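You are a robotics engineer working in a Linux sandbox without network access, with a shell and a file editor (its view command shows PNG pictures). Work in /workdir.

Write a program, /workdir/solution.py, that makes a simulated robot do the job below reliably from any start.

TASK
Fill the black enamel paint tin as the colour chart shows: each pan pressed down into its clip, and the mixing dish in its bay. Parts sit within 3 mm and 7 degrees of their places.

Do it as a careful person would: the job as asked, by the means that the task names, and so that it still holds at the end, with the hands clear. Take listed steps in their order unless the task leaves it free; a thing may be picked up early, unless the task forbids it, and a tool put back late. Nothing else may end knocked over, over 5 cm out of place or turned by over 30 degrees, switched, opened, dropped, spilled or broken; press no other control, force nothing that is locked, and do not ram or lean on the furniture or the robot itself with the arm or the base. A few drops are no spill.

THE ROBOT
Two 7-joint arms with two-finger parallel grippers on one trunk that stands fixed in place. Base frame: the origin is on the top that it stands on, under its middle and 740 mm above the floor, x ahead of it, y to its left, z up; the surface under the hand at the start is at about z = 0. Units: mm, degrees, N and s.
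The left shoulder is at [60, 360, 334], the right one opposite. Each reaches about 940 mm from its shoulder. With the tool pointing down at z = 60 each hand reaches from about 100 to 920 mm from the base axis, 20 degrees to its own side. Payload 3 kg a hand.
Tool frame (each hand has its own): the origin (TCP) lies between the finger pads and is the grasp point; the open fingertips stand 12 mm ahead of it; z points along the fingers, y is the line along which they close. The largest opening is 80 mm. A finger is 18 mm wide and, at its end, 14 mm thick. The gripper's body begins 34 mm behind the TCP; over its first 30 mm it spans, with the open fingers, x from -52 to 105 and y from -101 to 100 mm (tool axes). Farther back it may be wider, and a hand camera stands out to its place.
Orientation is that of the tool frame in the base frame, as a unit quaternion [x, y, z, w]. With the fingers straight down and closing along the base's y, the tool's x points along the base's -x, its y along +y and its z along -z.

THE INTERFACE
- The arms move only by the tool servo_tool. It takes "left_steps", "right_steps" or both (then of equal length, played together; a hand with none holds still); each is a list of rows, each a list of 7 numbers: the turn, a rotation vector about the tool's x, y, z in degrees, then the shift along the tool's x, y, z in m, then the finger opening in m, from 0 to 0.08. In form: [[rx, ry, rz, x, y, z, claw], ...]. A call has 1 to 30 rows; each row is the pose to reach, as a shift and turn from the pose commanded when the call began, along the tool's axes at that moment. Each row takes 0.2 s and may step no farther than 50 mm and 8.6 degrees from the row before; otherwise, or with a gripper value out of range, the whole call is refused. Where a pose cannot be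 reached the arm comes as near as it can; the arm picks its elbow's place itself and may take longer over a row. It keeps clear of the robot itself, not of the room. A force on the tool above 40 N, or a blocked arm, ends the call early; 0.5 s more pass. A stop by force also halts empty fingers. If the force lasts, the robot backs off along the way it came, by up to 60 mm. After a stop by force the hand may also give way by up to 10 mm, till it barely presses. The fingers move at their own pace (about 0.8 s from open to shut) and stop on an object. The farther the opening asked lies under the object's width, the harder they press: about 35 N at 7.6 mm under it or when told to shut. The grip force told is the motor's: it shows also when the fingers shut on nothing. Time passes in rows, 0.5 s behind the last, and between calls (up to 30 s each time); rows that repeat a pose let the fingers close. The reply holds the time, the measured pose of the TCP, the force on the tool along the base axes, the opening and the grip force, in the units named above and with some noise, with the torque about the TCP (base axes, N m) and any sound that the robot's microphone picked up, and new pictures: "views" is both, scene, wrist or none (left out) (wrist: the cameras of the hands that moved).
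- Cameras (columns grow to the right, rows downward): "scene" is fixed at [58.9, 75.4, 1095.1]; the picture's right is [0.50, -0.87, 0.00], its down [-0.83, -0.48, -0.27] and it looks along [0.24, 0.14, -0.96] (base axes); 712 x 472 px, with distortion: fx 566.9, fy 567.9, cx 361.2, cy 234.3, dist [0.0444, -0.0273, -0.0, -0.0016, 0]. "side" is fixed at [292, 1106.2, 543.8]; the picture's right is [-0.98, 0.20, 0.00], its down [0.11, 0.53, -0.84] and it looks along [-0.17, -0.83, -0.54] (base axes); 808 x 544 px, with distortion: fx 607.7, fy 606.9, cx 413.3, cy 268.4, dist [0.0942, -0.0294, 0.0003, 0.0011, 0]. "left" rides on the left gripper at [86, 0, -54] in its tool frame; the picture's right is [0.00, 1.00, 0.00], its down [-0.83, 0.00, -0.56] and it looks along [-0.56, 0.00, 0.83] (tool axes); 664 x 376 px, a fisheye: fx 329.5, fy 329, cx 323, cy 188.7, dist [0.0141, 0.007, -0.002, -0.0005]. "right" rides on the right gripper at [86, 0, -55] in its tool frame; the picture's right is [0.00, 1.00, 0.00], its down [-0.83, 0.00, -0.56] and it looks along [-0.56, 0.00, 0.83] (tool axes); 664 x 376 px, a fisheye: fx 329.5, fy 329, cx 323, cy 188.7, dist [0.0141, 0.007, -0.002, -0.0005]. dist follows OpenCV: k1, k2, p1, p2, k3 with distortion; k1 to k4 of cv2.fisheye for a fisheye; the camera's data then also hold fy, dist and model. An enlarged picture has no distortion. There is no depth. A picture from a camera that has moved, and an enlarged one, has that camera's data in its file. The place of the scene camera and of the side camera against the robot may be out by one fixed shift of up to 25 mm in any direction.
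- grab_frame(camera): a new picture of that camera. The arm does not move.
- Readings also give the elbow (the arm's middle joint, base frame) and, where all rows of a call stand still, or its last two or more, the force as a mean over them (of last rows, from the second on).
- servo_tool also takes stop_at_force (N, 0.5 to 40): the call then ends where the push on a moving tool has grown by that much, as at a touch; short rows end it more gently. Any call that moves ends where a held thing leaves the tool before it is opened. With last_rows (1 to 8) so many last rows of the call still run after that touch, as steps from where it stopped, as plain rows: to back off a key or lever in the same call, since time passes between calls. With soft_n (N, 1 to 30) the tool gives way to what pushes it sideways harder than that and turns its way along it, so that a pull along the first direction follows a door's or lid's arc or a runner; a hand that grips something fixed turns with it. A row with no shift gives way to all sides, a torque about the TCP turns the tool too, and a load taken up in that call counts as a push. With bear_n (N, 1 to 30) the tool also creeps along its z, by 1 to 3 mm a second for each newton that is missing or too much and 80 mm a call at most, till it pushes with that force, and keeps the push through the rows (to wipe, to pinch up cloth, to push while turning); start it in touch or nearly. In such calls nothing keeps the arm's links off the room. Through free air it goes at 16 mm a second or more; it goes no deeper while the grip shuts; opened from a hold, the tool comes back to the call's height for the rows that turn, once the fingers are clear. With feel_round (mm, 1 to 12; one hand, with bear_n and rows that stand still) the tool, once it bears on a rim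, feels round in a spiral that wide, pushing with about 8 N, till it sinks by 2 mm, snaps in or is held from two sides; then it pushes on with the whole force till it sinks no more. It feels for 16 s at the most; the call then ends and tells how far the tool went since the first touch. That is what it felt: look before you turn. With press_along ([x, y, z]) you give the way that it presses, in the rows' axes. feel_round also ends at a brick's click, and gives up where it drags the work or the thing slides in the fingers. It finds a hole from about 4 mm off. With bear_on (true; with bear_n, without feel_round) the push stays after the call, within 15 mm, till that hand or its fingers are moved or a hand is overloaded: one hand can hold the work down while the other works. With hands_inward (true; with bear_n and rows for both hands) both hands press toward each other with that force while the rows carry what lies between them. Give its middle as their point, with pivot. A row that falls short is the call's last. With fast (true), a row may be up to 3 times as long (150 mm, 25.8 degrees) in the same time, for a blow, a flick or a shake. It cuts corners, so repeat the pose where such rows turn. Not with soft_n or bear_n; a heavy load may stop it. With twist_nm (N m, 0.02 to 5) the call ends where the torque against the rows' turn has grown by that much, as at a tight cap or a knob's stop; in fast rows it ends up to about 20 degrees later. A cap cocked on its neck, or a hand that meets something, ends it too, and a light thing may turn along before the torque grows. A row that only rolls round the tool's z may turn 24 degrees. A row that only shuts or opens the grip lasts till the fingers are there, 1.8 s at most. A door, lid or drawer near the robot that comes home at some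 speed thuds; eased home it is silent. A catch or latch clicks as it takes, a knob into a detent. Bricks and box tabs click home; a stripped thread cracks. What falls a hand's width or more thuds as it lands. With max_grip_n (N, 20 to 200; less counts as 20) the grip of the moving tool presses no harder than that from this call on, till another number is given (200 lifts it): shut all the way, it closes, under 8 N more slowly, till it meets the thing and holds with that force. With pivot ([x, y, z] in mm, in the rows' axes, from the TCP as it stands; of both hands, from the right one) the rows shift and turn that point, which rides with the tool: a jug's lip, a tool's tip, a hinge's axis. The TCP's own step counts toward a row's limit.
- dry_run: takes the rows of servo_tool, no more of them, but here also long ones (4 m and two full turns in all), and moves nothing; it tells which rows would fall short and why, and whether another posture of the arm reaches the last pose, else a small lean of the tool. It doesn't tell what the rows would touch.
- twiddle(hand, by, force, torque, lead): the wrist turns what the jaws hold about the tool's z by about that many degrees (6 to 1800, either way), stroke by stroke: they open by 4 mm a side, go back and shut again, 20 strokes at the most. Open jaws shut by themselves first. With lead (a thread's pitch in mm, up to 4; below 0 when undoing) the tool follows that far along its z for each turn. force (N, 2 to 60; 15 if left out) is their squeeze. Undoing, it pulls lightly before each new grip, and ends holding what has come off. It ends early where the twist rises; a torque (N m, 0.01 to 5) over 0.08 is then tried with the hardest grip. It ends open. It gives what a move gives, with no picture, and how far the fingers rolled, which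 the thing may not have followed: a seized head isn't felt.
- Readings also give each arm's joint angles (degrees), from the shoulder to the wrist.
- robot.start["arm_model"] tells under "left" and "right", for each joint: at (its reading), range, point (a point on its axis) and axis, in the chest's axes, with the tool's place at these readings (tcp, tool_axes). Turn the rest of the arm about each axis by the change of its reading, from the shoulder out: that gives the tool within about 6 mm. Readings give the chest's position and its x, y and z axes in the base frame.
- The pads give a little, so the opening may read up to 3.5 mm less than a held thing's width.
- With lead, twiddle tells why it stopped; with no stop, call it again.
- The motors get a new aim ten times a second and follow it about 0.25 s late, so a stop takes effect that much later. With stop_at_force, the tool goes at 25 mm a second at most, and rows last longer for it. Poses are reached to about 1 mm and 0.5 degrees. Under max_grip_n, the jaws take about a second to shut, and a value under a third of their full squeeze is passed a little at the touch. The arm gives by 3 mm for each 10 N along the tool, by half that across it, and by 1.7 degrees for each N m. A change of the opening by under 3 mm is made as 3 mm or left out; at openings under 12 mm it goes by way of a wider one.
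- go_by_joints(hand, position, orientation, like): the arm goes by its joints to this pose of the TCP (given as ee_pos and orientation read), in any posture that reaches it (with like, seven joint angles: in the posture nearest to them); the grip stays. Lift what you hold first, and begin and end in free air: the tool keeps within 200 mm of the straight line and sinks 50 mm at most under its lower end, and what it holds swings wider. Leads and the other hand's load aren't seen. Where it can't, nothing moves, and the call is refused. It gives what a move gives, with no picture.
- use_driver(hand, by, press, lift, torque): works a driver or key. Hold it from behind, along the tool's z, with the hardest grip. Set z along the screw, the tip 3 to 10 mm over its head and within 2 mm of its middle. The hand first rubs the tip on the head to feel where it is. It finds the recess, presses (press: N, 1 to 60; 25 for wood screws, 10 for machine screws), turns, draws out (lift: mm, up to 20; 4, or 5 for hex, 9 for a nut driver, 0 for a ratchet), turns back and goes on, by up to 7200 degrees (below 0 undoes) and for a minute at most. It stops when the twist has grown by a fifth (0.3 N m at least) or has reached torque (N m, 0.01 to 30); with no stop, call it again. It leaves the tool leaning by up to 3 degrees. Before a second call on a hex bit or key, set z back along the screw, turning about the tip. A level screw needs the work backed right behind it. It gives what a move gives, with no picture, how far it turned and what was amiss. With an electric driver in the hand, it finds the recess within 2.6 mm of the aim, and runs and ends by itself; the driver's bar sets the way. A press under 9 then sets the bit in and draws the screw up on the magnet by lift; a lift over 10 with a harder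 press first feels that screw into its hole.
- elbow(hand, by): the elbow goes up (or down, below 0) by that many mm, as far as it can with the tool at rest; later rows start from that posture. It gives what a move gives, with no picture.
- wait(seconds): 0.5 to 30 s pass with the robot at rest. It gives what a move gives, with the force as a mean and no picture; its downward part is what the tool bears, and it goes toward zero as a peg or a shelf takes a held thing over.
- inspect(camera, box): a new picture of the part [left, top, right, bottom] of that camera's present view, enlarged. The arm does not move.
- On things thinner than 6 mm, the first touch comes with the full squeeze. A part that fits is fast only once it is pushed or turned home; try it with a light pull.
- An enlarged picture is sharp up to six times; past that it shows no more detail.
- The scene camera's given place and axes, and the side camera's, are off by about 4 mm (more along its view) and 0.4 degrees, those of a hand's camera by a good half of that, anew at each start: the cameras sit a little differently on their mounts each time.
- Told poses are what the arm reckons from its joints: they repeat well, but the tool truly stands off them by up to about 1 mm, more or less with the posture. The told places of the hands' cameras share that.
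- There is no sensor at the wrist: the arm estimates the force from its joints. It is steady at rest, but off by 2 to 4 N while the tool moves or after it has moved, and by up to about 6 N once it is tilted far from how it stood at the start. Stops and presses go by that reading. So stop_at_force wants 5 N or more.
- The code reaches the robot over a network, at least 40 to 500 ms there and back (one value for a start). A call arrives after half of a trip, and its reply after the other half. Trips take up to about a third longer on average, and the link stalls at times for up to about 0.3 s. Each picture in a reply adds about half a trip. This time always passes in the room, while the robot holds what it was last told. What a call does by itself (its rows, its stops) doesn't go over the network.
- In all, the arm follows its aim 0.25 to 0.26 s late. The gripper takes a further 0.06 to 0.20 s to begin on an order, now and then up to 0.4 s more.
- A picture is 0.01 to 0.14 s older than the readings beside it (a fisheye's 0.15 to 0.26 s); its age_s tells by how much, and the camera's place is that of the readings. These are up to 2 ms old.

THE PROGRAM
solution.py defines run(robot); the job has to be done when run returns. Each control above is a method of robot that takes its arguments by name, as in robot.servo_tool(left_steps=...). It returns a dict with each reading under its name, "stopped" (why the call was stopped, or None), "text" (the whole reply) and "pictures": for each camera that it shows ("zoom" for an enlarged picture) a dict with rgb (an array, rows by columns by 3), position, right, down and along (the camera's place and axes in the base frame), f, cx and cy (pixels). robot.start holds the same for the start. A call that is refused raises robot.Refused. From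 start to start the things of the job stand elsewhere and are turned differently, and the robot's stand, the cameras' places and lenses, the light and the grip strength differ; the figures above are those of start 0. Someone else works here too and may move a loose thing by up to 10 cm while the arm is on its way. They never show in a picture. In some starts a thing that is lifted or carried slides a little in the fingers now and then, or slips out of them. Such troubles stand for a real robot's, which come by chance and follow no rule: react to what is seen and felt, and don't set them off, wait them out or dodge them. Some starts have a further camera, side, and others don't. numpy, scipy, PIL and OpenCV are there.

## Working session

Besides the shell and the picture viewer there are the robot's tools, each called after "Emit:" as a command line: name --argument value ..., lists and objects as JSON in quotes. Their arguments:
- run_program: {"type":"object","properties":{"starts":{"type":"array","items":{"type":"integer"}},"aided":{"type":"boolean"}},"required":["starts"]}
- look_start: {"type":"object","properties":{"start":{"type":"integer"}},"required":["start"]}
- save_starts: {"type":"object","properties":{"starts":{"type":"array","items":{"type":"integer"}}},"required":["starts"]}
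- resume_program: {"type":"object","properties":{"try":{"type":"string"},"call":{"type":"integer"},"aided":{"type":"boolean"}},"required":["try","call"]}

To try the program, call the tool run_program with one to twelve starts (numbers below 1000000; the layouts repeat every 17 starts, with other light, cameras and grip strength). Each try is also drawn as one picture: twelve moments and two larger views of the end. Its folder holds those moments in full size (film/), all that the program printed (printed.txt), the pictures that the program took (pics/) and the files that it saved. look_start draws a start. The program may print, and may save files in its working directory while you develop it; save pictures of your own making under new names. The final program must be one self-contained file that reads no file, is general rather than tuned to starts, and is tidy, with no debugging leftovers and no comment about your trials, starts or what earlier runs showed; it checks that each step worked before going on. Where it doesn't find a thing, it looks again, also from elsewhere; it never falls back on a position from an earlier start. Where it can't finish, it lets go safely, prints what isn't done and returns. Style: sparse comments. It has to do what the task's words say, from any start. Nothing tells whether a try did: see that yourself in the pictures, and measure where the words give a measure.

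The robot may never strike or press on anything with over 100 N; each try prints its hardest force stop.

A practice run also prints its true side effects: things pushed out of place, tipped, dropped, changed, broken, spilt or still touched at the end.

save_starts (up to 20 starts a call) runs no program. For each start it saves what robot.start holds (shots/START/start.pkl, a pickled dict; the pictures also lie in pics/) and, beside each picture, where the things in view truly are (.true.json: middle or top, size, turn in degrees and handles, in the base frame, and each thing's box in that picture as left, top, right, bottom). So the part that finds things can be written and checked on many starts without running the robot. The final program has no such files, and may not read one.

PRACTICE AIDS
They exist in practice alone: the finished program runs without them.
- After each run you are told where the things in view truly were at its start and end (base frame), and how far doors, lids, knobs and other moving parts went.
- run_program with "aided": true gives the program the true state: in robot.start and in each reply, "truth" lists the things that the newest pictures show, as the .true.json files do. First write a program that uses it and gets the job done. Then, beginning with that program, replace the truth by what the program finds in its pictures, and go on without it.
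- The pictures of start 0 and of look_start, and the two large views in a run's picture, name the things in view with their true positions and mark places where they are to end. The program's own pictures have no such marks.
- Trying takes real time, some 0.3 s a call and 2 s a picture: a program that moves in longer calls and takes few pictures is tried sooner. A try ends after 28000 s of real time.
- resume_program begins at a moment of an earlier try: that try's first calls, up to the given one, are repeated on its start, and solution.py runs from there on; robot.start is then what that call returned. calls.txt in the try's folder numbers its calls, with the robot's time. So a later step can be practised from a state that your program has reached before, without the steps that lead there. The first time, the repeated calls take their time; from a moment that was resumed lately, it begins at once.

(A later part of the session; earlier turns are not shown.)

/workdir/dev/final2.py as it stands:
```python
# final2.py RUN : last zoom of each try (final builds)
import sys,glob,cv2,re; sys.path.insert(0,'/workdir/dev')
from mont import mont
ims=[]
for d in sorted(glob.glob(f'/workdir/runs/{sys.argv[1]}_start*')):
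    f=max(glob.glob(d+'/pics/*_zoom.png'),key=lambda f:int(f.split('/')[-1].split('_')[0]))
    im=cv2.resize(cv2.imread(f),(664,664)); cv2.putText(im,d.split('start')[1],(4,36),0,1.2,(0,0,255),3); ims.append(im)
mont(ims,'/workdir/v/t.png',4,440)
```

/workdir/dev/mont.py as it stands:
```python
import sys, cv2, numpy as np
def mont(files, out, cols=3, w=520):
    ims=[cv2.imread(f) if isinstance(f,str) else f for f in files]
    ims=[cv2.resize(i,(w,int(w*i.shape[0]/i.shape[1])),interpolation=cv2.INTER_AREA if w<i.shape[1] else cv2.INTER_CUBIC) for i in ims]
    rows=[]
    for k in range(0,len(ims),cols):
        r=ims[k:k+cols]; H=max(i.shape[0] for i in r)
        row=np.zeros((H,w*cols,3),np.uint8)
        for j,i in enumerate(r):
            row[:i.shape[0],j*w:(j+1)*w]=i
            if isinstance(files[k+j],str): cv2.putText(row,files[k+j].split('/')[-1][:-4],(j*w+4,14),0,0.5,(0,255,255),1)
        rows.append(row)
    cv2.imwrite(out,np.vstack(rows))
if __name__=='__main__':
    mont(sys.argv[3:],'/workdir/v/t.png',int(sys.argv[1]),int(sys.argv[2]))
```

Emit:
run_program --starts '[1007,20418,3321,47113,5150,61234,7789,88012,90210,123457,345679,777001]'

```text
start 1007: the program ran to its end; ended at 833 s after 568 calls; force stops 0; side effects: none; picture: runs/034_start1007/film.png
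truly, at the start (base frame, mm): black enamel paint tin middle [363.0, 17.0, 11.0], turned 7.0 degrees; lemon watercolour pan middle [477.0, 325.0, 6.0], turned 1.0 degrees; orange watercolour pan middle [110.0, 222.0, 6.0], turned -52.0 degrees; scarlet watercolour pan middle [310.0, -278.0, 12.0], turned 83.0 degrees; rose watercolour pan middle [397.0, 467.0, 6.0], turned 24.0 degrees; violet watercolour pan middle [369.0, -392.0, 6.0], turned 174.0 degrees; cobalt watercolour pan middle [243.0, -180.0, 12.0], turned -93.0 degrees; sky watercolour pan middle [469.0, -130.0, 6.0], turned -107.0 degrees; teal watercolour pan middle [317.0, 238.0, 12.0], turned -179.0 degrees; lime watercolour pan middle [264.0, 344.0, 12.0], turned -45.0 degrees; forest watercolour pan middle [178.0, -153.0, 6.0], turned 6.0 degrees; ochre watercolour pan middle [423.0, 312.0, 6.0], turned -150.0 degrees; sienna watercolour pan middle [410.0, 387.0, 6.0], turned -40.0 degrees; maroon watercolour pan middle [319.0, -229.0, 12.0], turned 17.0 degrees; grey watercolour pan middle [250.0, 492.0, 6.0], turned 81.0 degrees; black watercolour pan middle [147.0, 145.0, 6.0], turned -111.0 degrees
truly, at the end (base frame, mm): black enamel paint tin middle [363.0, 18.0, 11.0], turned 7.0 degrees; lemon watercolour pan middle [252.0, 30.0, 14.0], turned 7.0 degrees; orange watercolour pan middle [274.0, 33.0, 14.0], turned 7.0 degrees; scarlet watercolour pan middle [296.0, 35.0, 14.0], turned -173.0 degrees; rose watercolour pan middle [319.0, 38.0, 14.0], turned -173.0 degrees; violet watercolour pan middle [341.0, 40.0, 14.0], turned -173.0 degrees; cobalt watercolour pan middle [363.0, 43.0, 14.0], turned 7.0 degrees; sky watercolour pan middle [386.0, 46.0, 14.0], turned 7.0 degrees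; teal watercolour pan middle [409.0, 48.0, 14.0], turned -173.0 degrees; lime watercolour pan middle [257.0, -20.0, 14.0], turned 7.0 degrees; forest watercolour pan middle [280.0, -17.0, 14.0], turned 7.0 degrees; ochre watercolour pan middle [303.0, -14.0, 14.0], turned -173.0 degrees; sienna watercolour pan middle [325.0, -12.0, 14.0], turned 7.0 degrees; maroon watercolour pan middle [347.0, -9.0, 14.0], turned 7.0 degrees; grey watercolour pan middle [370.0, -7.0, 14.0], turned 7.0 degrees; black watercolour pan middle [392.0, -4.0, 14.0], turned -173.0 degrees
A step failed (the part is not where it was); looking again.
A step failed (there is no room for the fingers); looking again.
A step failed (there is no room for the fingers); looking again.
The tin is filled as the chart shows.

start 20418: the program ran to its end; ended at 992 s after 605 calls; force stops 0; side effects: none; picture: runs/034_start20418/film.png
truly, at the start (base frame, mm): black enamel paint tin middle [310.0, 163.0, 11.0], turned -87.0 degrees; lemon watercolour pan middle [239.0, 487.0, 12.0], turned 144.0 degrees; orange watercolour pan middle [325.0, 447.0, 6.0], turned -82.0 degrees; scarlet watercolour pan middle [324.0, -33.0, 12.0], turned 146.0 degrees; rose watercolour pan middle [387.0, 419.0, 6.0], turned 94.0 degrees; violet watercolour pan middle [338.0, -261.0, 6.0], turned -116.0 degrees; cobalt watercolour pan middle [260.0, -268.0, 6.0], turned 32.0 degrees; sky watercolour pan middle [538.0, -36.0, 6.0], turned -130.0 degrees; teal watercolour pan middle [359.0, 569.0, 6.0], turned -137.0 degrees; lime watercolour pan middle [177.0, 396.0, 12.0], turned -26.0 degrees; forest watercolour pan middle [232.0, -128.0, 12.0], turned 17.0 degrees; ochre watercolour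 pan middle [236.0, 435.0, 12.0], turned -61.0 degrees; sienna watercolour pan middle [335.0, 403.0, 6.0], turned 79.0 degrees; maroon watercolour pan middle [122.0, 54.0, 6.0], turned -56.0 degrees; grey watercolour pan middle [196.0, 240.0, 6.0], turned -109.0 degrees; black watercolour pan middle [158.0, -205.0, 6.0], turned -12.0 degrees
truly, at the end (base frame, mm): black enamel paint tin middle [311.0, 163.0, 11.0], turned -87.0 degrees; lemon watercolour pan middle [331.0, 273.0, 14.0], turned 93.0 degrees; orange watercolour pan middle [332.0, 250.0, 14.0], turned -87.0 degrees; scarlet watercolour pan middle [333.0, 228.0, 14.0], turned 93.0 degrees; rose watercolour pan middle [334.0, 204.0, 14.0], turned -87.0 degrees; violet watercolour pan middle [335.0, 182.0, 14.0], turned -87.0 degrees; cobalt watercolour pan middle [336.0, 159.0, 14.0], turned 93.0 degrees; sky watercolour pan middle [337.0, 138.0, 14.0], turned -87.0 degrees; teal watercolour pan middle [338.0, 115.0, 14.0], turned -87.0 degrees; lime watercolour pan middle [281.0, 270.0, 14.0], turned -87.0 degrees; forest watercolour pan middle [282.0, 248.0, 14.0], turned 93.0 degrees; ochre watercolour pan middle [283.0, 225.0, 14.0], turned -87.0 degrees; sienna watercolour pan middle [284.0, 203.0, 14.0], turned 93.0 degrees; maroon watercolour pan middle [285.0, 180.0, 14.0], turned -87.0 degrees; grey watercolour pan middle [286.0, 157.0, 14.0], turned -87.0 degrees; black watercolour pan middle [287.0, 136.0, 14.0], turned -87.0 degrees
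A step failed (the part is not where it was); looking again.
A step failed (there is no room for the fingers); looking again.
The tin is filled as the chart shows.

start 3321: the program ran to its end; ended at 984 s after 631 calls; force stops 1, the hardest at 40 N; side effects: none; picture: runs/034_start3321/film.png
truly, at the start (base frame, mm): black enamel paint tin middle [300.0, 202.0, 11.0], turned 165.0 degrees; lemon watercolour pan middle [406.0, 564.0, 6.0], turned 149.0 degrees; orange watercolour pan middle [419.0, 501.0, 6.0], turned 90.0 degrees; scarlet watercolour pan middle [283.0, -100.0, 12.0], turned 1.0 degrees; rose watercolour pan middle [339.0, 548.0, 6.0], turned -84.0 degrees; violet watercolour pan middle [252.0, -155.0, 12.0], turned 35.0 degrees; cobalt watercolour pan middle [362.0, -269.0, 6.0], turned -171.0 degrees; sky watercolour pan middle [158.0, -244.0, 6.0], turned -176.0 degrees; teal watercolour pan middle [249.0, 563.0, 6.0], turned 5.0 degrees; lime watercolour pan middle [121.0, 519.0, 6.0], turned 52.0 degrees; forest watercolour pan middle [181.0, -101.0, 6.0], turned 177.0 degrees; ochre watercolour pan middle [290.0, 500.0, 12.0], turned -165.0 degrees; sienna watercolour pan middle [419.0, 387.0, 6.0], turned -124.0 degrees; maroon watercolour pan middle [95.0, -145.0, 6.0], turned -156.0 degrees; grey watercolour pan middle [477.0, 303.0, 6.0], turned 20.0 degrees; black watercolour pan middle [467.0, 58.0, 6.0], turned 66.0 degrees
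truly, at the end (base frame, mm): black enamel paint tin middle [300.0, 202.0, 11.0], turned 165.0 degrees; lemon watercolour pan middle [399.0, 150.0, 14.0], turned 165.0 degrees; orange watercolour pan middle [376.0, 156.0, 14.0], turned -15.0 degrees; scarlet watercolour pan middle [355.0, 162.0, 14.0], turned -15.0 degrees; rose watercolour pan middle [334.0, 167.0, 14.0], turned 165.0 degrees; violet watercolour pan middle [311.0, 173.0, 14.0], turned 165.0 degrees; cobalt watercolour pan middle [291.0, 179.0, 14.0], turned 165.0 degrees; sky watercolour pan middle [269.0, 185.0, 14.0], turned 165.0 degrees; teal watercolour pan middle [247.0, 191.0, 14.0], turned 165.0 degrees; lime watercolour pan middle [412.0, 198.0, 14.0], turned -15.0 degrees; forest watercolour pan middle [390.0, 204.0, 14.0], turned 165.0 degrees; ochre watercolour pan middle [369.0, 210.0, 14.0], turned 165.0 degrees; sienna watercolour pan middle [347.0, 216.0, 14.0], turned 165.0 degrees; maroon watercolour pan middle [325.0, 222.0, 14.0], turned 165.0 degrees; grey watercolour pan middle [303.0, 227.0, 14.0], turned -15.0 degrees; black watercolour pan middle [281.0, 233.0, 14.0], turned 165.0 degrees
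A step failed (the part is not down in its place); looking again.
A step failed (something is in the way); looking again.
The tin is filled as the chart shows.

start 47113: the program ran to its end; ended at 928 s after 527 calls; force stops 0; side effects: none; picture: runs/034_start47113/film.png
truly, at the start (base frame, mm): black enamel paint tin middle [300.0, 202.0, 11.0], turned 165.0 degrees; lemon watercolour pan middle [406.0, 564.0, 6.0], turned 149.0 degrees; orange watercolour pan middle [419.0, 501.0, 6.0], turned 90.0 degrees; scarlet watercolour pan middle [283.0, -100.0, 12.0], turned 1.0 degrees; rose watercolour pan middle [339.0, 548.0, 6.0], turned -84.0 degrees; violet watercolour pan middle [252.0, -155.0, 12.0], turned 35.0 degrees; cobalt watercolour pan middle [362.0, -269.0, 6.0], turned -171.0 degrees; sky watercolour pan middle [158.0, -244.0, 6.0], turned -176.0 degrees; teal watercolour pan middle [249.0, 563.0, 6.0], turned 5.0 degrees; lime watercolour pan middle [121.0, 519.0, 6.0], turned 52.0 degrees; forest watercolour pan middle [181.0, -101.0, 6.0], turned 177.0 degrees; ochre watercolour pan middle [290.0, 500.0, 12.0], turned -165.0 degrees; sienna watercolour pan middle [419.0, 387.0, 6.0], turned -124.0 degrees; maroon watercolour pan middle [95.0, -145.0, 6.0], turned -156.0 degrees; grey watercolour pan middle [477.0, 303.0, 6.0], turned 20.0 degrees; black watercolour pan middle [467.0, 58.0, 6.0], turned 66.0 degrees
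truly, at the end (base frame, mm): black enamel paint tin middle [300.0, 202.0, 11.0], turned 165.0 degrees; lemon watercolour pan middle [399.0, 150.0, 14.0], turned 165.0 degrees; orange watercolour pan middle [378.0, 156.0, 14.0], turned -15.0 degrees; scarlet watercolour pan middle [356.0, 162.0, 14.0], turned -15.0 degrees; rose watercolour pan middle [334.0, 167.0, 14.0], turned 165.0 degrees; violet watercolour pan middle [312.0, 173.0, 14.0], turned 165.0 degrees; cobalt watercolour pan middle [291.0, 179.0, 14.0], turned 165.0 degrees; sky watercolour pan middle [269.0, 185.0, 14.0], turned 165.0 degrees; teal watercolour pan middle [247.0, 190.0, 14.0], turned 165.0 degrees; lime watercolour pan middle [411.0, 199.0, 14.0], turned -15.0 degrees; forest watercolour pan middle [390.0, 204.0, 14.0], turned 165.0 degrees; ochre watercolour pan middle [368.0, 210.0, 14.0], turned 165.0 degrees; sienna watercolour pan middle [346.0, 216.0, 14.0], turned 165.0 degrees; maroon watercolour pan middle [325.0, 222.0, 14.0], turned 165.0 degrees; grey watercolour pan middle [303.0, 227.0, 14.0], turned -15.0 degrees; black watercolour pan middle [282.0, 233.0, 14.0], turned 165.0 degrees
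A step failed (the part is not where it was); looking again.
The tin is filled as the chart shows.

start 5150: the program ran to its end; ended at 1016 s after 589 calls; force stops 0; side effects: none; picture: runs/034_start5150/film.png
truly, at the start (base frame, mm): black enamel paint tin middle [361.0, 123.0, 11.0], turned -3.0 degrees; lemon watercolour pan middle [217.0, 337.0, 12.0], turned -116.0 degrees; orange watercolour pan middle [330.0, 586.0, 6.0], turned 25.0 degrees; scarlet watercolour pan middle [270.0, -178.0, 12.0], turned 7.0 degrees; rose watercolour pan middle [472.0, 387.0, 6.0], turned 9.0 degrees; violet watercolour pan middle [409.0, -261.0, 6.0], turned -46.0 degrees; cobalt watercolour pan middle [350.0, -299.0, 6.0], turned -147.0 degrees; sky watercolour pan middle [459.0, -36.0, 6.0], turned 71.0 degrees; teal watercolour pan middle [371.0, 357.0, 6.0], turned 101.0 degrees; lime watercolour pan middle [261.0, 384.0, 12.0], turned -121.0 degrees; forest watercolour pan middle [101.0, -194.0, 6.0], turned -144.0 degrees; ochre watercolour pan middle [396.0, 494.0, 6.0], turned 121.0 degrees; sienna watercolour pan middle [253.0, 545.0, 6.0], turned -105.0 degrees; maroon watercolour pan middle [103.0, 56.0, 6.0], turned -158.0 degrees; grey watercolour pan middle [229.0, 492.0, 6.0], turned 116.0 degrees; black watercolour pan middle [268.0, -104.0, 12.0], turned -3.0 degrees
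truly, at the end (base frame, mm): black enamel paint tin middle [361.0, 123.0, 11.0], turned -3.0 degrees; lemon watercolour pan middle [255.0, 154.0, 14.0], turned 177.0 degrees; orange watercolour pan middle [277.0, 153.0, 14.0], turned -3.0 degrees; scarlet watercolour pan middle [299.0, 152.0, 14.0], turned -3.0 degrees; rose watercolour pan middle [322.0, 151.0, 14.0], turned -3.0 degrees; violet watercolour pan middle [345.0, 149.0, 14.0], turned 177.0 degrees; cobalt watercolour pan middle [367.0, 148.0, 14.0], turned -3.0 degrees; sky watercolour pan middle [389.0, 147.0, 14.0], turned 177.0 degrees; teal watercolour pan middle [411.0, 146.0, 14.0], turned 177.0 degrees; lime watercolour pan middle [251.0, 104.0, 14.0], turned 177.0 degrees; forest watercolour pan middle [274.0, 103.0, 14.0], turned 177.0 degrees; ochre watercolour pan middle [296.0, 102.0, 14.0], turned -3.0 degrees; sienna watercolour pan middle [319.0, 100.0, 14.0], turned 177.0 degrees; maroon watercolour pan middle [342.0, 99.0, 14.0], turned 177.0 degrees; grey watercolour pan middle [365.0, 98.0, 14.0], turned -3.0 degrees; black watercolour pan middle [386.0, 97.0, 14.0], turned -3.0 degrees
A step failed (the left hand was stopped: stopped in row 1 (left hand): the held thing left the tool; the commanded pose is now the measured one); looking again.
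A step failed (the part is not where it was); looking again.
The tin is filled as the chart shows.

start 61234: the program ran to its end; ended at 836 s after 565 calls; force stops 1, the hardest at 40 N; side effects: none; picture: runs/034_start61234/film.png
truly, at the start (base frame, mm): black enamel paint tin middle [301.0, 264.0, 11.0], turned -97.0 degrees; lemon watercolour pan middle [371.0, 437.0, 6.0], turned -129.0 degrees; orange watercolour pan middle [387.0, 541.0, 6.0], turned 117.0 degrees; scarlet watercolour pan middle [348.0, 63.0, 12.0], turned -91.0 degrees; rose watercolour pan middle [382.0, 592.0, 6.0], turned -86.0 degrees; violet watercolour pan middle [226.0, -80.0, 12.0], turned -26.0 degrees; cobalt watercolour pan middle [174.0, -173.0, 6.0], turned -64.0 degrees; sky watercolour pan middle [448.0, 95.0, 6.0], turned -129.0 degrees; teal watercolour pan middle [108.0, 605.0, 6.0], turned -154.0 degrees; lime watercolour pan middle [236.0, 562.0, 12.0], turned -33.0 degrees; forest watercolour pan middle [537.0, -60.0, 6.0], turned -81.0 degrees; ochre watercolour pan middle [258.0, 679.0, 6.0], turned 36.0 degrees; sienna watercolour pan middle [422.0, 441.0, 6.0], turned -78.0 degrees; maroon watercolour pan middle [83.0, -21.0, 6.0], turned -144.0 degrees; grey watercolour pan middle [229.0, 507.0, 12.0], turned -160.0 degrees; black watercolour pan middle [270.0, -196.0, 6.0], turned -174.0 degrees
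truly, at the end (base frame, mm): black enamel paint tin middle [302.0, 264.0, 11.0], turned -97.0 degrees; lemon watercolour pan middle [341.0, 368.0, 14.0], turned -97.0 degrees; orange watercolour pan middle [338.0, 346.0, 14.0], turned 83.0 degrees; scarlet watercolour pan middle [335.0, 324.0, 14.0], turned -97.0 degrees; rose watercolour pan middle [332.0, 301.0, 14.0], turned 83.0 degrees; violet watercolour pan middle [329.0, 278.0, 14.0], turned 83.0 degrees; cobalt watercolour pan middle [327.0, 257.0, 14.0], turned -97.0 degrees; sky watercolour pan middle [324.0, 235.0, 14.0], turned -97.0 degrees; teal watercolour pan middle [321.0, 211.0, 14.0], turned 83.0 degrees; lime watercolour pan middle [291.0, 374.0, 14.0], turned 83.0 degrees; forest watercolour pan middle [288.0, 353.0, 14.0], turned -97.0 degrees; ochre watercolour pan middle [285.0, 330.0, 14.0], turned 83.0 degrees; sienna watercolour pan middle [283.0, 308.0, 14.0], turned 83.0 degrees; maroon watercolour pan middle [280.0, 286.0, 14.0], turned 83.0 degrees; grey watercolour pan middle [277.0, 263.0, 14.0], turned 83.0 degrees; black watercolour pan middle [274.0, 241.0, 14.0], turned 83.0 degrees
The tin is filled as the chart shows.

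start 7789: the program ran to its end; ended at 901 s after 650 calls; force stops 0; side effects: none; picture: runs/034_start7789/film.png
truly, at the start (base frame, mm): black enamel paint tin middle [314.0, 67.0, 11.0], turned -168.0 degrees; lemon watercolour pan middle [449.0, 229.0, 6.0], turned -123.0 degrees; orange watercolour pan middle [441.0, 460.0, 6.0], turned -3.0 degrees; scarlet watercolour pan middle [315.0, -328.0, 6.0], turned -34.0 degrees; rose watercolour pan middle [513.0, 351.0, 6.0], turned -62.0 degrees; violet watercolour pan middle [440.0, -179.0, 6.0], turned 8.0 degrees; cobalt watercolour pan middle [404.0, -318.0, 6.0], turned -113.0 degrees; sky watercolour pan middle [296.0, -238.0, 12.0], turned -29.0 degrees; teal watercolour pan middle [251.0, 334.0, 12.0], turned 70.0 degrees; lime watercolour pan middle [164.0, 442.0, 6.0], turned -43.0 degrees; forest watercolour pan middle [293.0, -161.0, 12.0], turned -167.0 degrees; ochre watercolour pan middle [265.0, 489.0, 6.0], turned 80.0 degrees; sienna watercolour pan middle [351.0, 348.0, 12.0], turned -10.0 degrees; maroon watercolour pan middle [108.0, -103.0, 6.0], turned -152.0 degrees; grey watercolour pan middle [189.0, 387.0, 6.0], turned 140.0 degrees; black watercolour pan middle [169.0, -69.0, 6.0], turned 42.0 degrees
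truly, at the end (base frame, mm): black enamel paint tin middle [314.0, 67.0, 11.0], turned -168.0 degrees; lemon watercolour pan middle [426.0, 66.0, 14.0], turned -168.0 degrees; orange watercolour pan middle [403.0, 61.0, 14.0], turned 12.0 degrees; scarlet watercolour pan middle [382.0, 56.0, 14.0], turned 12.0 degrees; rose watercolour pan middle [360.0, 51.0, 14.0], turned -168.0 degrees; violet watercolour pan middle [338.0, 46.0, 14.0], turned -168.0 degrees; cobalt watercolour pan middle [316.0, 42.0, 14.0], turned -168.0 degrees; sky watercolour pan middle [294.0, 37.0, 14.0], turned 12.0 degrees; teal watercolour pan middle [272.0, 32.0, 14.0], turned 12.0 degrees; lime watercolour pan middle [415.0, 115.0, 14.0], turned -168.0 degrees; forest watercolour pan middle [393.0, 110.0, 14.0], turned -168.0 degrees; ochre watercolour pan middle [372.0, 105.0, 14.0], turned 12.0 degrees; sienna watercolour pan middle [349.0, 100.0, 14.0], turned 12.0 degrees; maroon watercolour pan middle [327.0, 96.0, 14.0], turned -168.0 degrees; grey watercolour pan middle [306.0, 91.0, 14.0], turned -168.0 degrees; black watercolour pan middle [284.0, 86.0, 14.0], turned 12.0 degrees
A step failed (the part is not where it was); looking again.
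A step failed (there is no room for the fingers); looking again.
A step failed (there is no room for the fingers); looking again.
A step failed (there is no room for the fingers); looking again.
The tin is filled as the chart shows.

start 88012: the program ran to its end; ended at 1133 s after 630 calls; force stops 1, the hardest at 40 N; side effects: none; picture: runs/034_start88012/film.png
truly, at the start (base frame, mm): black enamel paint tin middle [314.0, 67.0, 11.0], turned -168.0 degrees; lemon watercolour pan middle [449.0, 229.0, 6.0], turned -123.0 degrees; orange watercolour pan middle [441.0, 460.0, 6.0], turned -3.0 degrees; scarlet watercolour pan middle [315.0, -328.0, 6.0], turned -34.0 degrees; rose watercolour pan middle [513.0, 351.0, 6.0], turned -62.0 degrees; violet watercolour pan middle [440.0, -179.0, 6.0], turned 8.0 degrees; cobalt watercolour pan middle [404.0, -318.0, 6.0], turned -113.0 degrees; sky watercolour pan middle [296.0, -238.0, 12.0], turned -29.0 degrees; teal watercolour pan middle [251.0, 334.0, 12.0], turned 70.0 degrees; lime watercolour pan middle [164.0, 442.0, 6.0], turned -43.0 degrees; forest watercolour pan middle [293.0, -161.0, 12.0], turned -167.0 degrees; ochre watercolour pan middle [265.0, 489.0, 6.0], turned 80.0 degrees; sienna watercolour pan middle [351.0, 348.0, 12.0], turned -10.0 degrees; maroon watercolour pan middle [108.0, -103.0, 6.0], turned -152.0 degrees; grey watercolour pan middle [189.0, 387.0, 6.0], turned 140.0 degrees; black watercolour pan middle [169.0, -69.0, 6.0], turned 42.0 degrees
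truly, at the end (base frame, mm): black enamel paint tin middle [314.0, 67.0, 11.0], turned -168.0 degrees; lemon watercolour pan middle [425.0, 65.0, 14.0], turned 12.0 degrees; orange watercolour pan middle [404.0, 61.0, 14.0], turned 12.0 degrees; scarlet watercolour pan middle [381.0, 56.0, 14.0], turned -168.0 degrees; rose watercolour pan middle [360.0, 51.0, 14.0], turned -168.0 degrees; violet watercolour pan middle [338.0, 46.0, 14.0], turned -168.0 degrees; cobalt watercolour pan middle [315.0, 41.0, 14.0], turned -168.0 degrees; sky watercolour pan middle [294.0, 37.0, 14.0], turned 12.0 degrees; teal watercolour pan middle [272.0, 32.0, 14.0], turned 12.0 degrees; lime watercolour pan middle [415.0, 115.0, 14.0], turned -168.0 degrees; forest watercolour pan middle [392.0, 110.0, 14.0], turned 12.0 degrees; ochre watercolour pan middle [371.0, 105.0, 14.0], turned 12.0 degrees; sienna watercolour pan middle [349.0, 100.0, 14.0], turned 12.0 degrees; maroon watercolour pan middle [326.0, 95.0, 14.0], turned -168.0 degrees; grey watercolour pan middle [305.0, 91.0, 14.0], turned -168.0 degrees; black watercolour pan middle [283.0, 86.0, 14.0], turned -168.0 degrees
A step failed (there is no room for the fingers); looking again.
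The tin is filled as the chart shows.

start 90210: the program ran to its end; ended at 849 s after 600 calls; force stops 2, the hardest at 40 N; side effects: none; picture: runs/034_start90210/film.png
truly, at the start (base frame, mm): black enamel paint tin middle [270.0, 160.0, 11.0], turned -90.0 degrees; lemon watercolour pan middle [307.0, 476.0, 12.0], turned 116.0 degrees; orange watercolour pan middle [406.0, 407.0, 6.0], turned -41.0 degrees; scarlet watercolour pan middle [273.0, -153.0, 12.0], turned 125.0 degrees; rose watercolour pan middle [180.0, 508.0, 6.0], turned -121.0 degrees; violet watercolour pan middle [428.0, -256.0, 6.0], turned -67.0 degrees; cobalt watercolour pan middle [168.0, -232.0, 6.0], turned 180.0 degrees; sky watercolour pan middle [116.0, 0.0, 6.0], turned 132.0 degrees; teal watercolour pan middle [378.0, 461.0, 6.0], turned -166.0 degrees; lime watercolour pan middle [380.0, 552.0, 6.0], turned 11.0 degrees; forest watercolour pan middle [375.0, -108.0, 12.0], turned -167.0 degrees; ochre watercolour pan middle [74.0, 212.0, 6.0], turned -126.0 degrees; sienna watercolour pan middle [254.0, 576.0, 6.0], turned 26.0 degrees; maroon watercolour pan middle [136.0, 88.0, 6.0], turned 179.0 degrees; grey watercolour pan middle [405.0, 332.0, 6.0], turned -144.0 degrees; black watercolour pan middle [306.0, -94.0, 12.0], turned -41.0 degrees
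truly, at the end (base frame, mm): black enamel paint tin middle [270.0, 160.0, 11.0], turned -90.0 degrees; lemon watercolour pan middle [295.0, 269.0, 14.0], turned 90.0 degrees; orange watercolour pan middle [295.0, 246.0, 14.0], turned 90.0 degrees; scarlet watercolour pan middle [295.0, 224.0, 14.0], turned -90.0 degrees; rose watercolour pan middle [295.0, 202.0, 14.0], turned 90.0 degrees; violet watercolour pan middle [295.0, 179.0, 14.0], turned -90.0 degrees; cobalt watercolour pan middle [295.0, 157.0, 14.0], turned 90.0 degrees; sky watercolour pan middle [295.0, 134.0, 14.0], turned 90.0 degrees; teal watercolour pan middle [295.0, 112.0, 14.0], turned 90.0 degrees; lime watercolour pan middle [245.0, 269.0, 14.0], turned 90.0 degrees; forest watercolour pan middle [245.0, 247.0, 14.0], turned -90.0 degrees; ochre watercolour pan middle [245.0, 224.0, 14.0], turned -90.0 degrees; sienna watercolour pan middle [245.0, 202.0, 14.0], turned 90.0 degrees; maroon watercolour pan middle [245.0, 179.0, 14.0], turned -90.0 degrees; grey watercolour pan middle [245.0, 157.0, 14.0], turned -90.0 degrees; black watercolour pan middle [245.0, 134.0, 14.0], turned -90.0 degrees
The tin is filled as the chart shows.

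start 123457: the program ran to its end; ended at 913 s after 613 calls; force stops 0; side effects: none; picture: runs/034_start123457/film.png
truly, at the start (base frame, mm): black enamel paint tin middle [314.0, 67.0, 11.0], turned -168.0 degrees; lemon watercolour pan middle [449.0, 229.0, 6.0], turned -123.0 degrees; orange watercolour pan middle [441.0, 460.0, 6.0], turned -3.0 degrees; scarlet watercolour pan middle [315.0, -329.0, 6.0], turned -34.0 degrees; rose watercolour pan middle [513.0, 351.0, 6.0], turned -62.0 degrees; violet watercolour pan middle [440.0, -179.0, 6.0], turned 8.0 degrees; cobalt watercolour pan middle [404.0, -319.0, 6.0], turned -113.0 degrees; sky watercolour pan middle [296.0, -238.0, 12.0], turned -29.0 degrees; teal watercolour pan middle [252.0, 334.0, 12.0], turned 70.0 degrees; lime watercolour pan middle [164.0, 442.0, 6.0], turned -43.0 degrees; forest watercolour pan middle [293.0, -161.0, 12.0], turned -167.0 degrees; ochre watercolour pan middle [265.0, 489.0, 6.0], turned 80.0 degrees; sienna watercolour pan middle [351.0, 348.0, 12.0], turned -11.0 degrees; maroon watercolour pan middle [108.0, -103.0, 6.0], turned -152.0 degrees; grey watercolour pan middle [189.0, 387.0, 6.0], turned 140.0 degrees; black watercolour pan middle [169.0, -69.0, 6.0], turned 42.0 degrees
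truly, at the end (base frame, mm): black enamel paint tin middle [314.0, 67.0, 11.0], turned -168.0 degrees; lemon watercolour pan middle [425.0, 66.0, 14.0], turned 12.0 degrees; orange watercolour pan middle [404.0, 61.0, 14.0], turned 12.0 degrees; scarlet watercolour pan middle [381.0, 56.0, 14.0], turned 12.0 degrees; rose watercolour pan middle [359.0, 51.0, 14.0], turned -168.0 degrees; violet watercolour pan middle [337.0, 46.0, 14.0], turned -168.0 degrees; cobalt watercolour pan middle [315.0, 42.0, 14.0], turned -168.0 degrees; sky watercolour pan middle [294.0, 37.0, 14.0], turned 12.0 degrees; teal watercolour pan middle [272.0, 32.0, 14.0], turned 12.0 degrees; lime watercolour pan middle [415.0, 115.0, 14.0], turned -168.0 degrees; forest watercolour pan middle [393.0, 110.0, 14.0], turned 12.0 degrees; ochre watercolour pan middle [371.0, 105.0, 14.0], turned 12.0 degrees; sienna watercolour pan middle [349.0, 100.0, 14.0], turned 12.0 degrees; maroon watercolour pan middle [326.0, 95.0, 14.0], turned -168.0 degrees; grey watercolour pan middle [304.0, 91.0, 14.0], turned -168.0 degrees; black watercolour pan middle [283.0, 86.0, 14.0], turned -168.0 degrees
A step failed (the right hand was stopped: stopped in row 7 (right hand): the force on the tool changed by as much as was asked; the commanded pose now lies on the row's line, as far along as the tool got); looking again.
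A step failed (there is no room for the fingers); looking again.
The tin is filled as the chart shows.

start 345679: the program ran to its end; ended at 2212 s after 1537 calls; force stops 0; side effects: none; picture: runs/034_start345679/film.png
truly, at the start (base frame, mm): black enamel paint tin middle [310.0, 163.0, 11.0], turned -87.0 degrees; lemon watercolour pan middle [239.0, 487.0, 12.0], turned 144.0 degrees; orange watercolour pan middle [325.0, 447.0, 6.0], turned -82.0 degrees; scarlet watercolour pan middle [324.0, -33.0, 12.0], turned 146.0 degrees; rose watercolour pan middle [387.0, 419.0, 6.0], turned 94.0 degrees; violet watercolour pan middle [338.0, -261.0, 6.0], turned -116.0 degrees; cobalt watercolour pan middle [260.0, -268.0, 6.0], turned 32.0 degrees; sky watercolour pan middle [538.0, -36.0, 6.0], turned -130.0 degrees; teal watercolour pan middle [359.0, 569.0, 6.0], turned -137.0 degrees; lime watercolour pan middle [177.0, 396.0, 12.0], turned -26.0 degrees; forest watercolour pan middle [232.0, -128.0, 12.0], turned 17.0 degrees; ochre watercolour pan middle [236.0, 435.0, 12.0], turned -61.0 degrees; sienna watercolour pan middle [335.0, 403.0, 6.0], turned 79.0 degrees; maroon watercolour pan middle [122.0, 54.0, 6.0], turned -56.0 degrees; grey watercolour pan middle [196.0, 240.0, 6.0], turned -109.0 degrees; black watercolour pan middle [158.0, -205.0, 6.0], turned -12.0 degrees
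truly, at the end (base frame, mm): black enamel paint tin middle [311.0, 164.0, 11.0], turned -88.0 degrees; lemon watercolour pan middle [332.0, 274.0, 14.0], turned 92.0 degrees; orange watercolour pan middle [333.0, 250.0, 14.0], turned 92.0 degrees; scarlet watercolour pan middle [334.0, 228.0, 14.0], turned 92.0 degrees; rose watercolour pan middle [335.0, 205.0, 14.0], turned -88.0 degrees; violet watercolour pan middle [335.0, 184.0, 14.0], turned -88.0 degrees; cobalt watercolour pan middle [336.0, 160.0, 14.0], turned 92.0 degrees; sky watercolour pan middle [337.0, 139.0, 14.0], turned -88.0 degrees; teal watercolour pan middle [415.0, 472.0, 15.0], turned -24.0 degrees; lime watercolour pan middle [282.0, 271.0, 14.0], turned -88.0 degrees; forest watercolour pan middle [283.0, 249.0, 14.0], turned 92.0 degrees; ochre watercolour pan middle [284.0, 227.0, 14.0], turned -88.0 degrees; sienna watercolour pan middle [285.0, 204.0, 14.0], turned 92.0 degrees; maroon watercolour pan middle [285.0, 182.0, 14.0], turned 92.0 degrees; grey watercolour pan middle [286.0, 160.0, 14.0], turned -88.0 degrees; black watercolour pan middle [287.0, 137.0, 14.0], turned -88.0 degrees
A step failed (the left arm was stopped: stopped (left hand): the held thing left the tool; the commanded pose is now the measured one); looking again.
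A step failed (the part is not down in its place); looking again.
A step failed (there is no room for the fingers); looking again.
A step failed (the fingers did not close on the part); looking again.
Not in the tin: pan 8 of the upper row

start 777001: the program ran to its end; ended at 970 s after 561 calls; force stops 1, the hardest at 40 N; side effects: none; picture: runs/034_start777001/film.png
truly, at the start (base frame, mm): black enamel paint tin middle [361.0, 123.0, 11.0], turned -3.0 degrees; lemon watercolour pan middle [217.0, 337.0, 12.0], turned -116.0 degrees; orange watercolour pan middle [330.0, 586.0, 6.0], turned 25.0 degrees; scarlet watercolour pan middle [270.0, -178.0, 12.0], turned 7.0 degrees; rose watercolour pan middle [472.0, 387.0, 6.0], turned 9.0 degrees; violet watercolour pan middle [409.0, -261.0, 6.0], turned -46.0 degrees; cobalt watercolour pan middle [350.0, -299.0, 6.0], turned -147.0 degrees; sky watercolour pan middle [459.0, -36.0, 6.0], turned 71.0 degrees; teal watercolour pan middle [371.0, 357.0, 6.0], turned 101.0 degrees; lime watercolour pan middle [261.0, 384.0, 12.0], turned -121.0 degrees; forest watercolour pan middle [101.0, -194.0, 6.0], turned -144.0 degrees; ochre watercolour pan middle [396.0, 494.0, 6.0], turned 121.0 degrees; sienna watercolour pan middle [253.0, 545.0, 6.0], turned -105.0 degrees; maroon watercolour pan middle [103.0, 56.0, 6.0], turned -158.0 degrees; grey watercolour pan middle [229.0, 492.0, 6.0], turned 116.0 degrees; black watercolour pan middle [268.0, -104.0, 12.0], turned -3.0 degrees
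truly, at the end (base frame, mm): black enamel paint tin middle [361.0, 123.0, 11.0], turned -3.0 degrees; lemon watercolour pan middle [255.0, 154.0, 14.0], turned 177.0 degrees; orange watercolour pan middle [277.0, 153.0, 14.0], turned -3.0 degrees; scarlet watercolour pan middle [299.0, 152.0, 14.0], turned -3.0 degrees; rose watercolour pan middle [322.0, 150.0, 14.0], turned -3.0 degrees; violet watercolour pan middle [344.0, 149.0, 14.0], turned 177.0 degrees; cobalt watercolour pan middle [367.0, 148.0, 14.0], turned -3.0 degrees; sky watercolour pan middle [389.0, 147.0, 14.0], turned 177.0 degrees; teal watercolour pan middle [411.0, 146.0, 14.0], turned 177.0 degrees; lime watercolour pan middle [252.0, 104.0, 14.0], turned 177.0 degrees; forest watercolour pan middle [275.0, 103.0, 14.0], turned 177.0 degrees; ochre watercolour pan middle [297.0, 101.0, 14.0], turned 177.0 degrees; sienna watercolour pan middle [319.0, 100.0, 14.0], turned 177.0 degrees; maroon watercolour pan middle [342.0, 99.0, 14.0], turned 177.0 degrees; grey watercolour pan middle [364.0, 98.0, 14.0], turned -3.0 degrees; black watercolour pan middle [386.0, 97.0, 14.0], turned -3.0 degrees
The tin is filled as the chart shows.
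```

```bash
cd /workdir && ls runs | tail -14 && cat runs/034_start345679/printed.txt | tail -30 && ls runs/034_start345679 && ls runs/034_start345679/film && ls runs/034_start345679/pics | wc -l
```

```text
033_start182
033_start184
034_start1007
034_start123457
034_start20418
034_start3321
034_start345679
034_start47113
034_start5150
034_start61234
034_start777001
034_start7789
034_start88012
034_start90210
A step failed (the left arm was stopped: stopped (left hand): the held thing left the tool; the commanded pose is now the measured one); looking again.
A step failed (the part is not down in its place); looking again.
A step failed (there is no room for the fingers); looking again.
A step failed (the fingers did not close on the part); looking again.
Not in the tin: pan 8 of the upper row
calls.txt
film
film.png
pics
printed.txt
solution.py
00_0s.png
01_52s.png
02_125s.png
03_217s.png
04_345s.png
05_533s.png
06_778s.png
07_958s.png
08_1185s.png
09_1540s.png
10_1894s.png
11_2212s.png
1172
```

```bash
cd /workdir && python3 dev/final2.py 034; cat dev/crop2.py; wc -l src/*
```

```text
import sys,glob,cv2,json,numpy as np; sys.path.insert(0,'/workdir/dev')
from mont import mont
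p=np.array(eval(sys.argv[2]),float); h=float(sys.argv[3]); c=[]
for f in glob.glob(f'/workdir/runs/{sys.argv[1]}/pics/*_zoom.json'):
    j=json.load(open(f)); d=np.array([j['right'],j['down'],j['along']])@(p-j['position'])
    if d[2]<20: continue
    u=np.array([j['cx'],j['cy']])+j['f']*d[:2]/d[2]; im=cv2.imread(f[:-4]+'png'); s=j['f']/d[2]
    if (u>8*s).all() and (u<np.array(im.shape[1::-1])-8*s).all() and s>2.5: c.append((int(f.split('/')[-1].split('_')[0]),im,u,s*h))
ims=[]
for k,im,u,r in sorted(c,key=lambda a:a[0])[-9:]:
    M=np.array([[200/r,0,200-u[0]*200/r],[0,200/r,200-u[1]*200/r]]); im=cv2.warpAffine(im,M,(400,400),flags=cv2.INTER_CUBIC); cv2.putText(im,str(k),(4,24),0,.8,(0,255,255),2); ims.append(im)
mont(ims,'/workdir/v/t.png',3,400)
    38 src/00_head.py
   160 src/10_body.py
   150 src/20_room.py
    58 src/30_camera.py
   127 src/35_shape.py
   214 src/40_things.py
    72 src/45_clutter.py
   188 src/60_hand.py
   361 src/70_bench.py
   261 src/80_plan.py
   343 src/90_job.py
  1972 total
```

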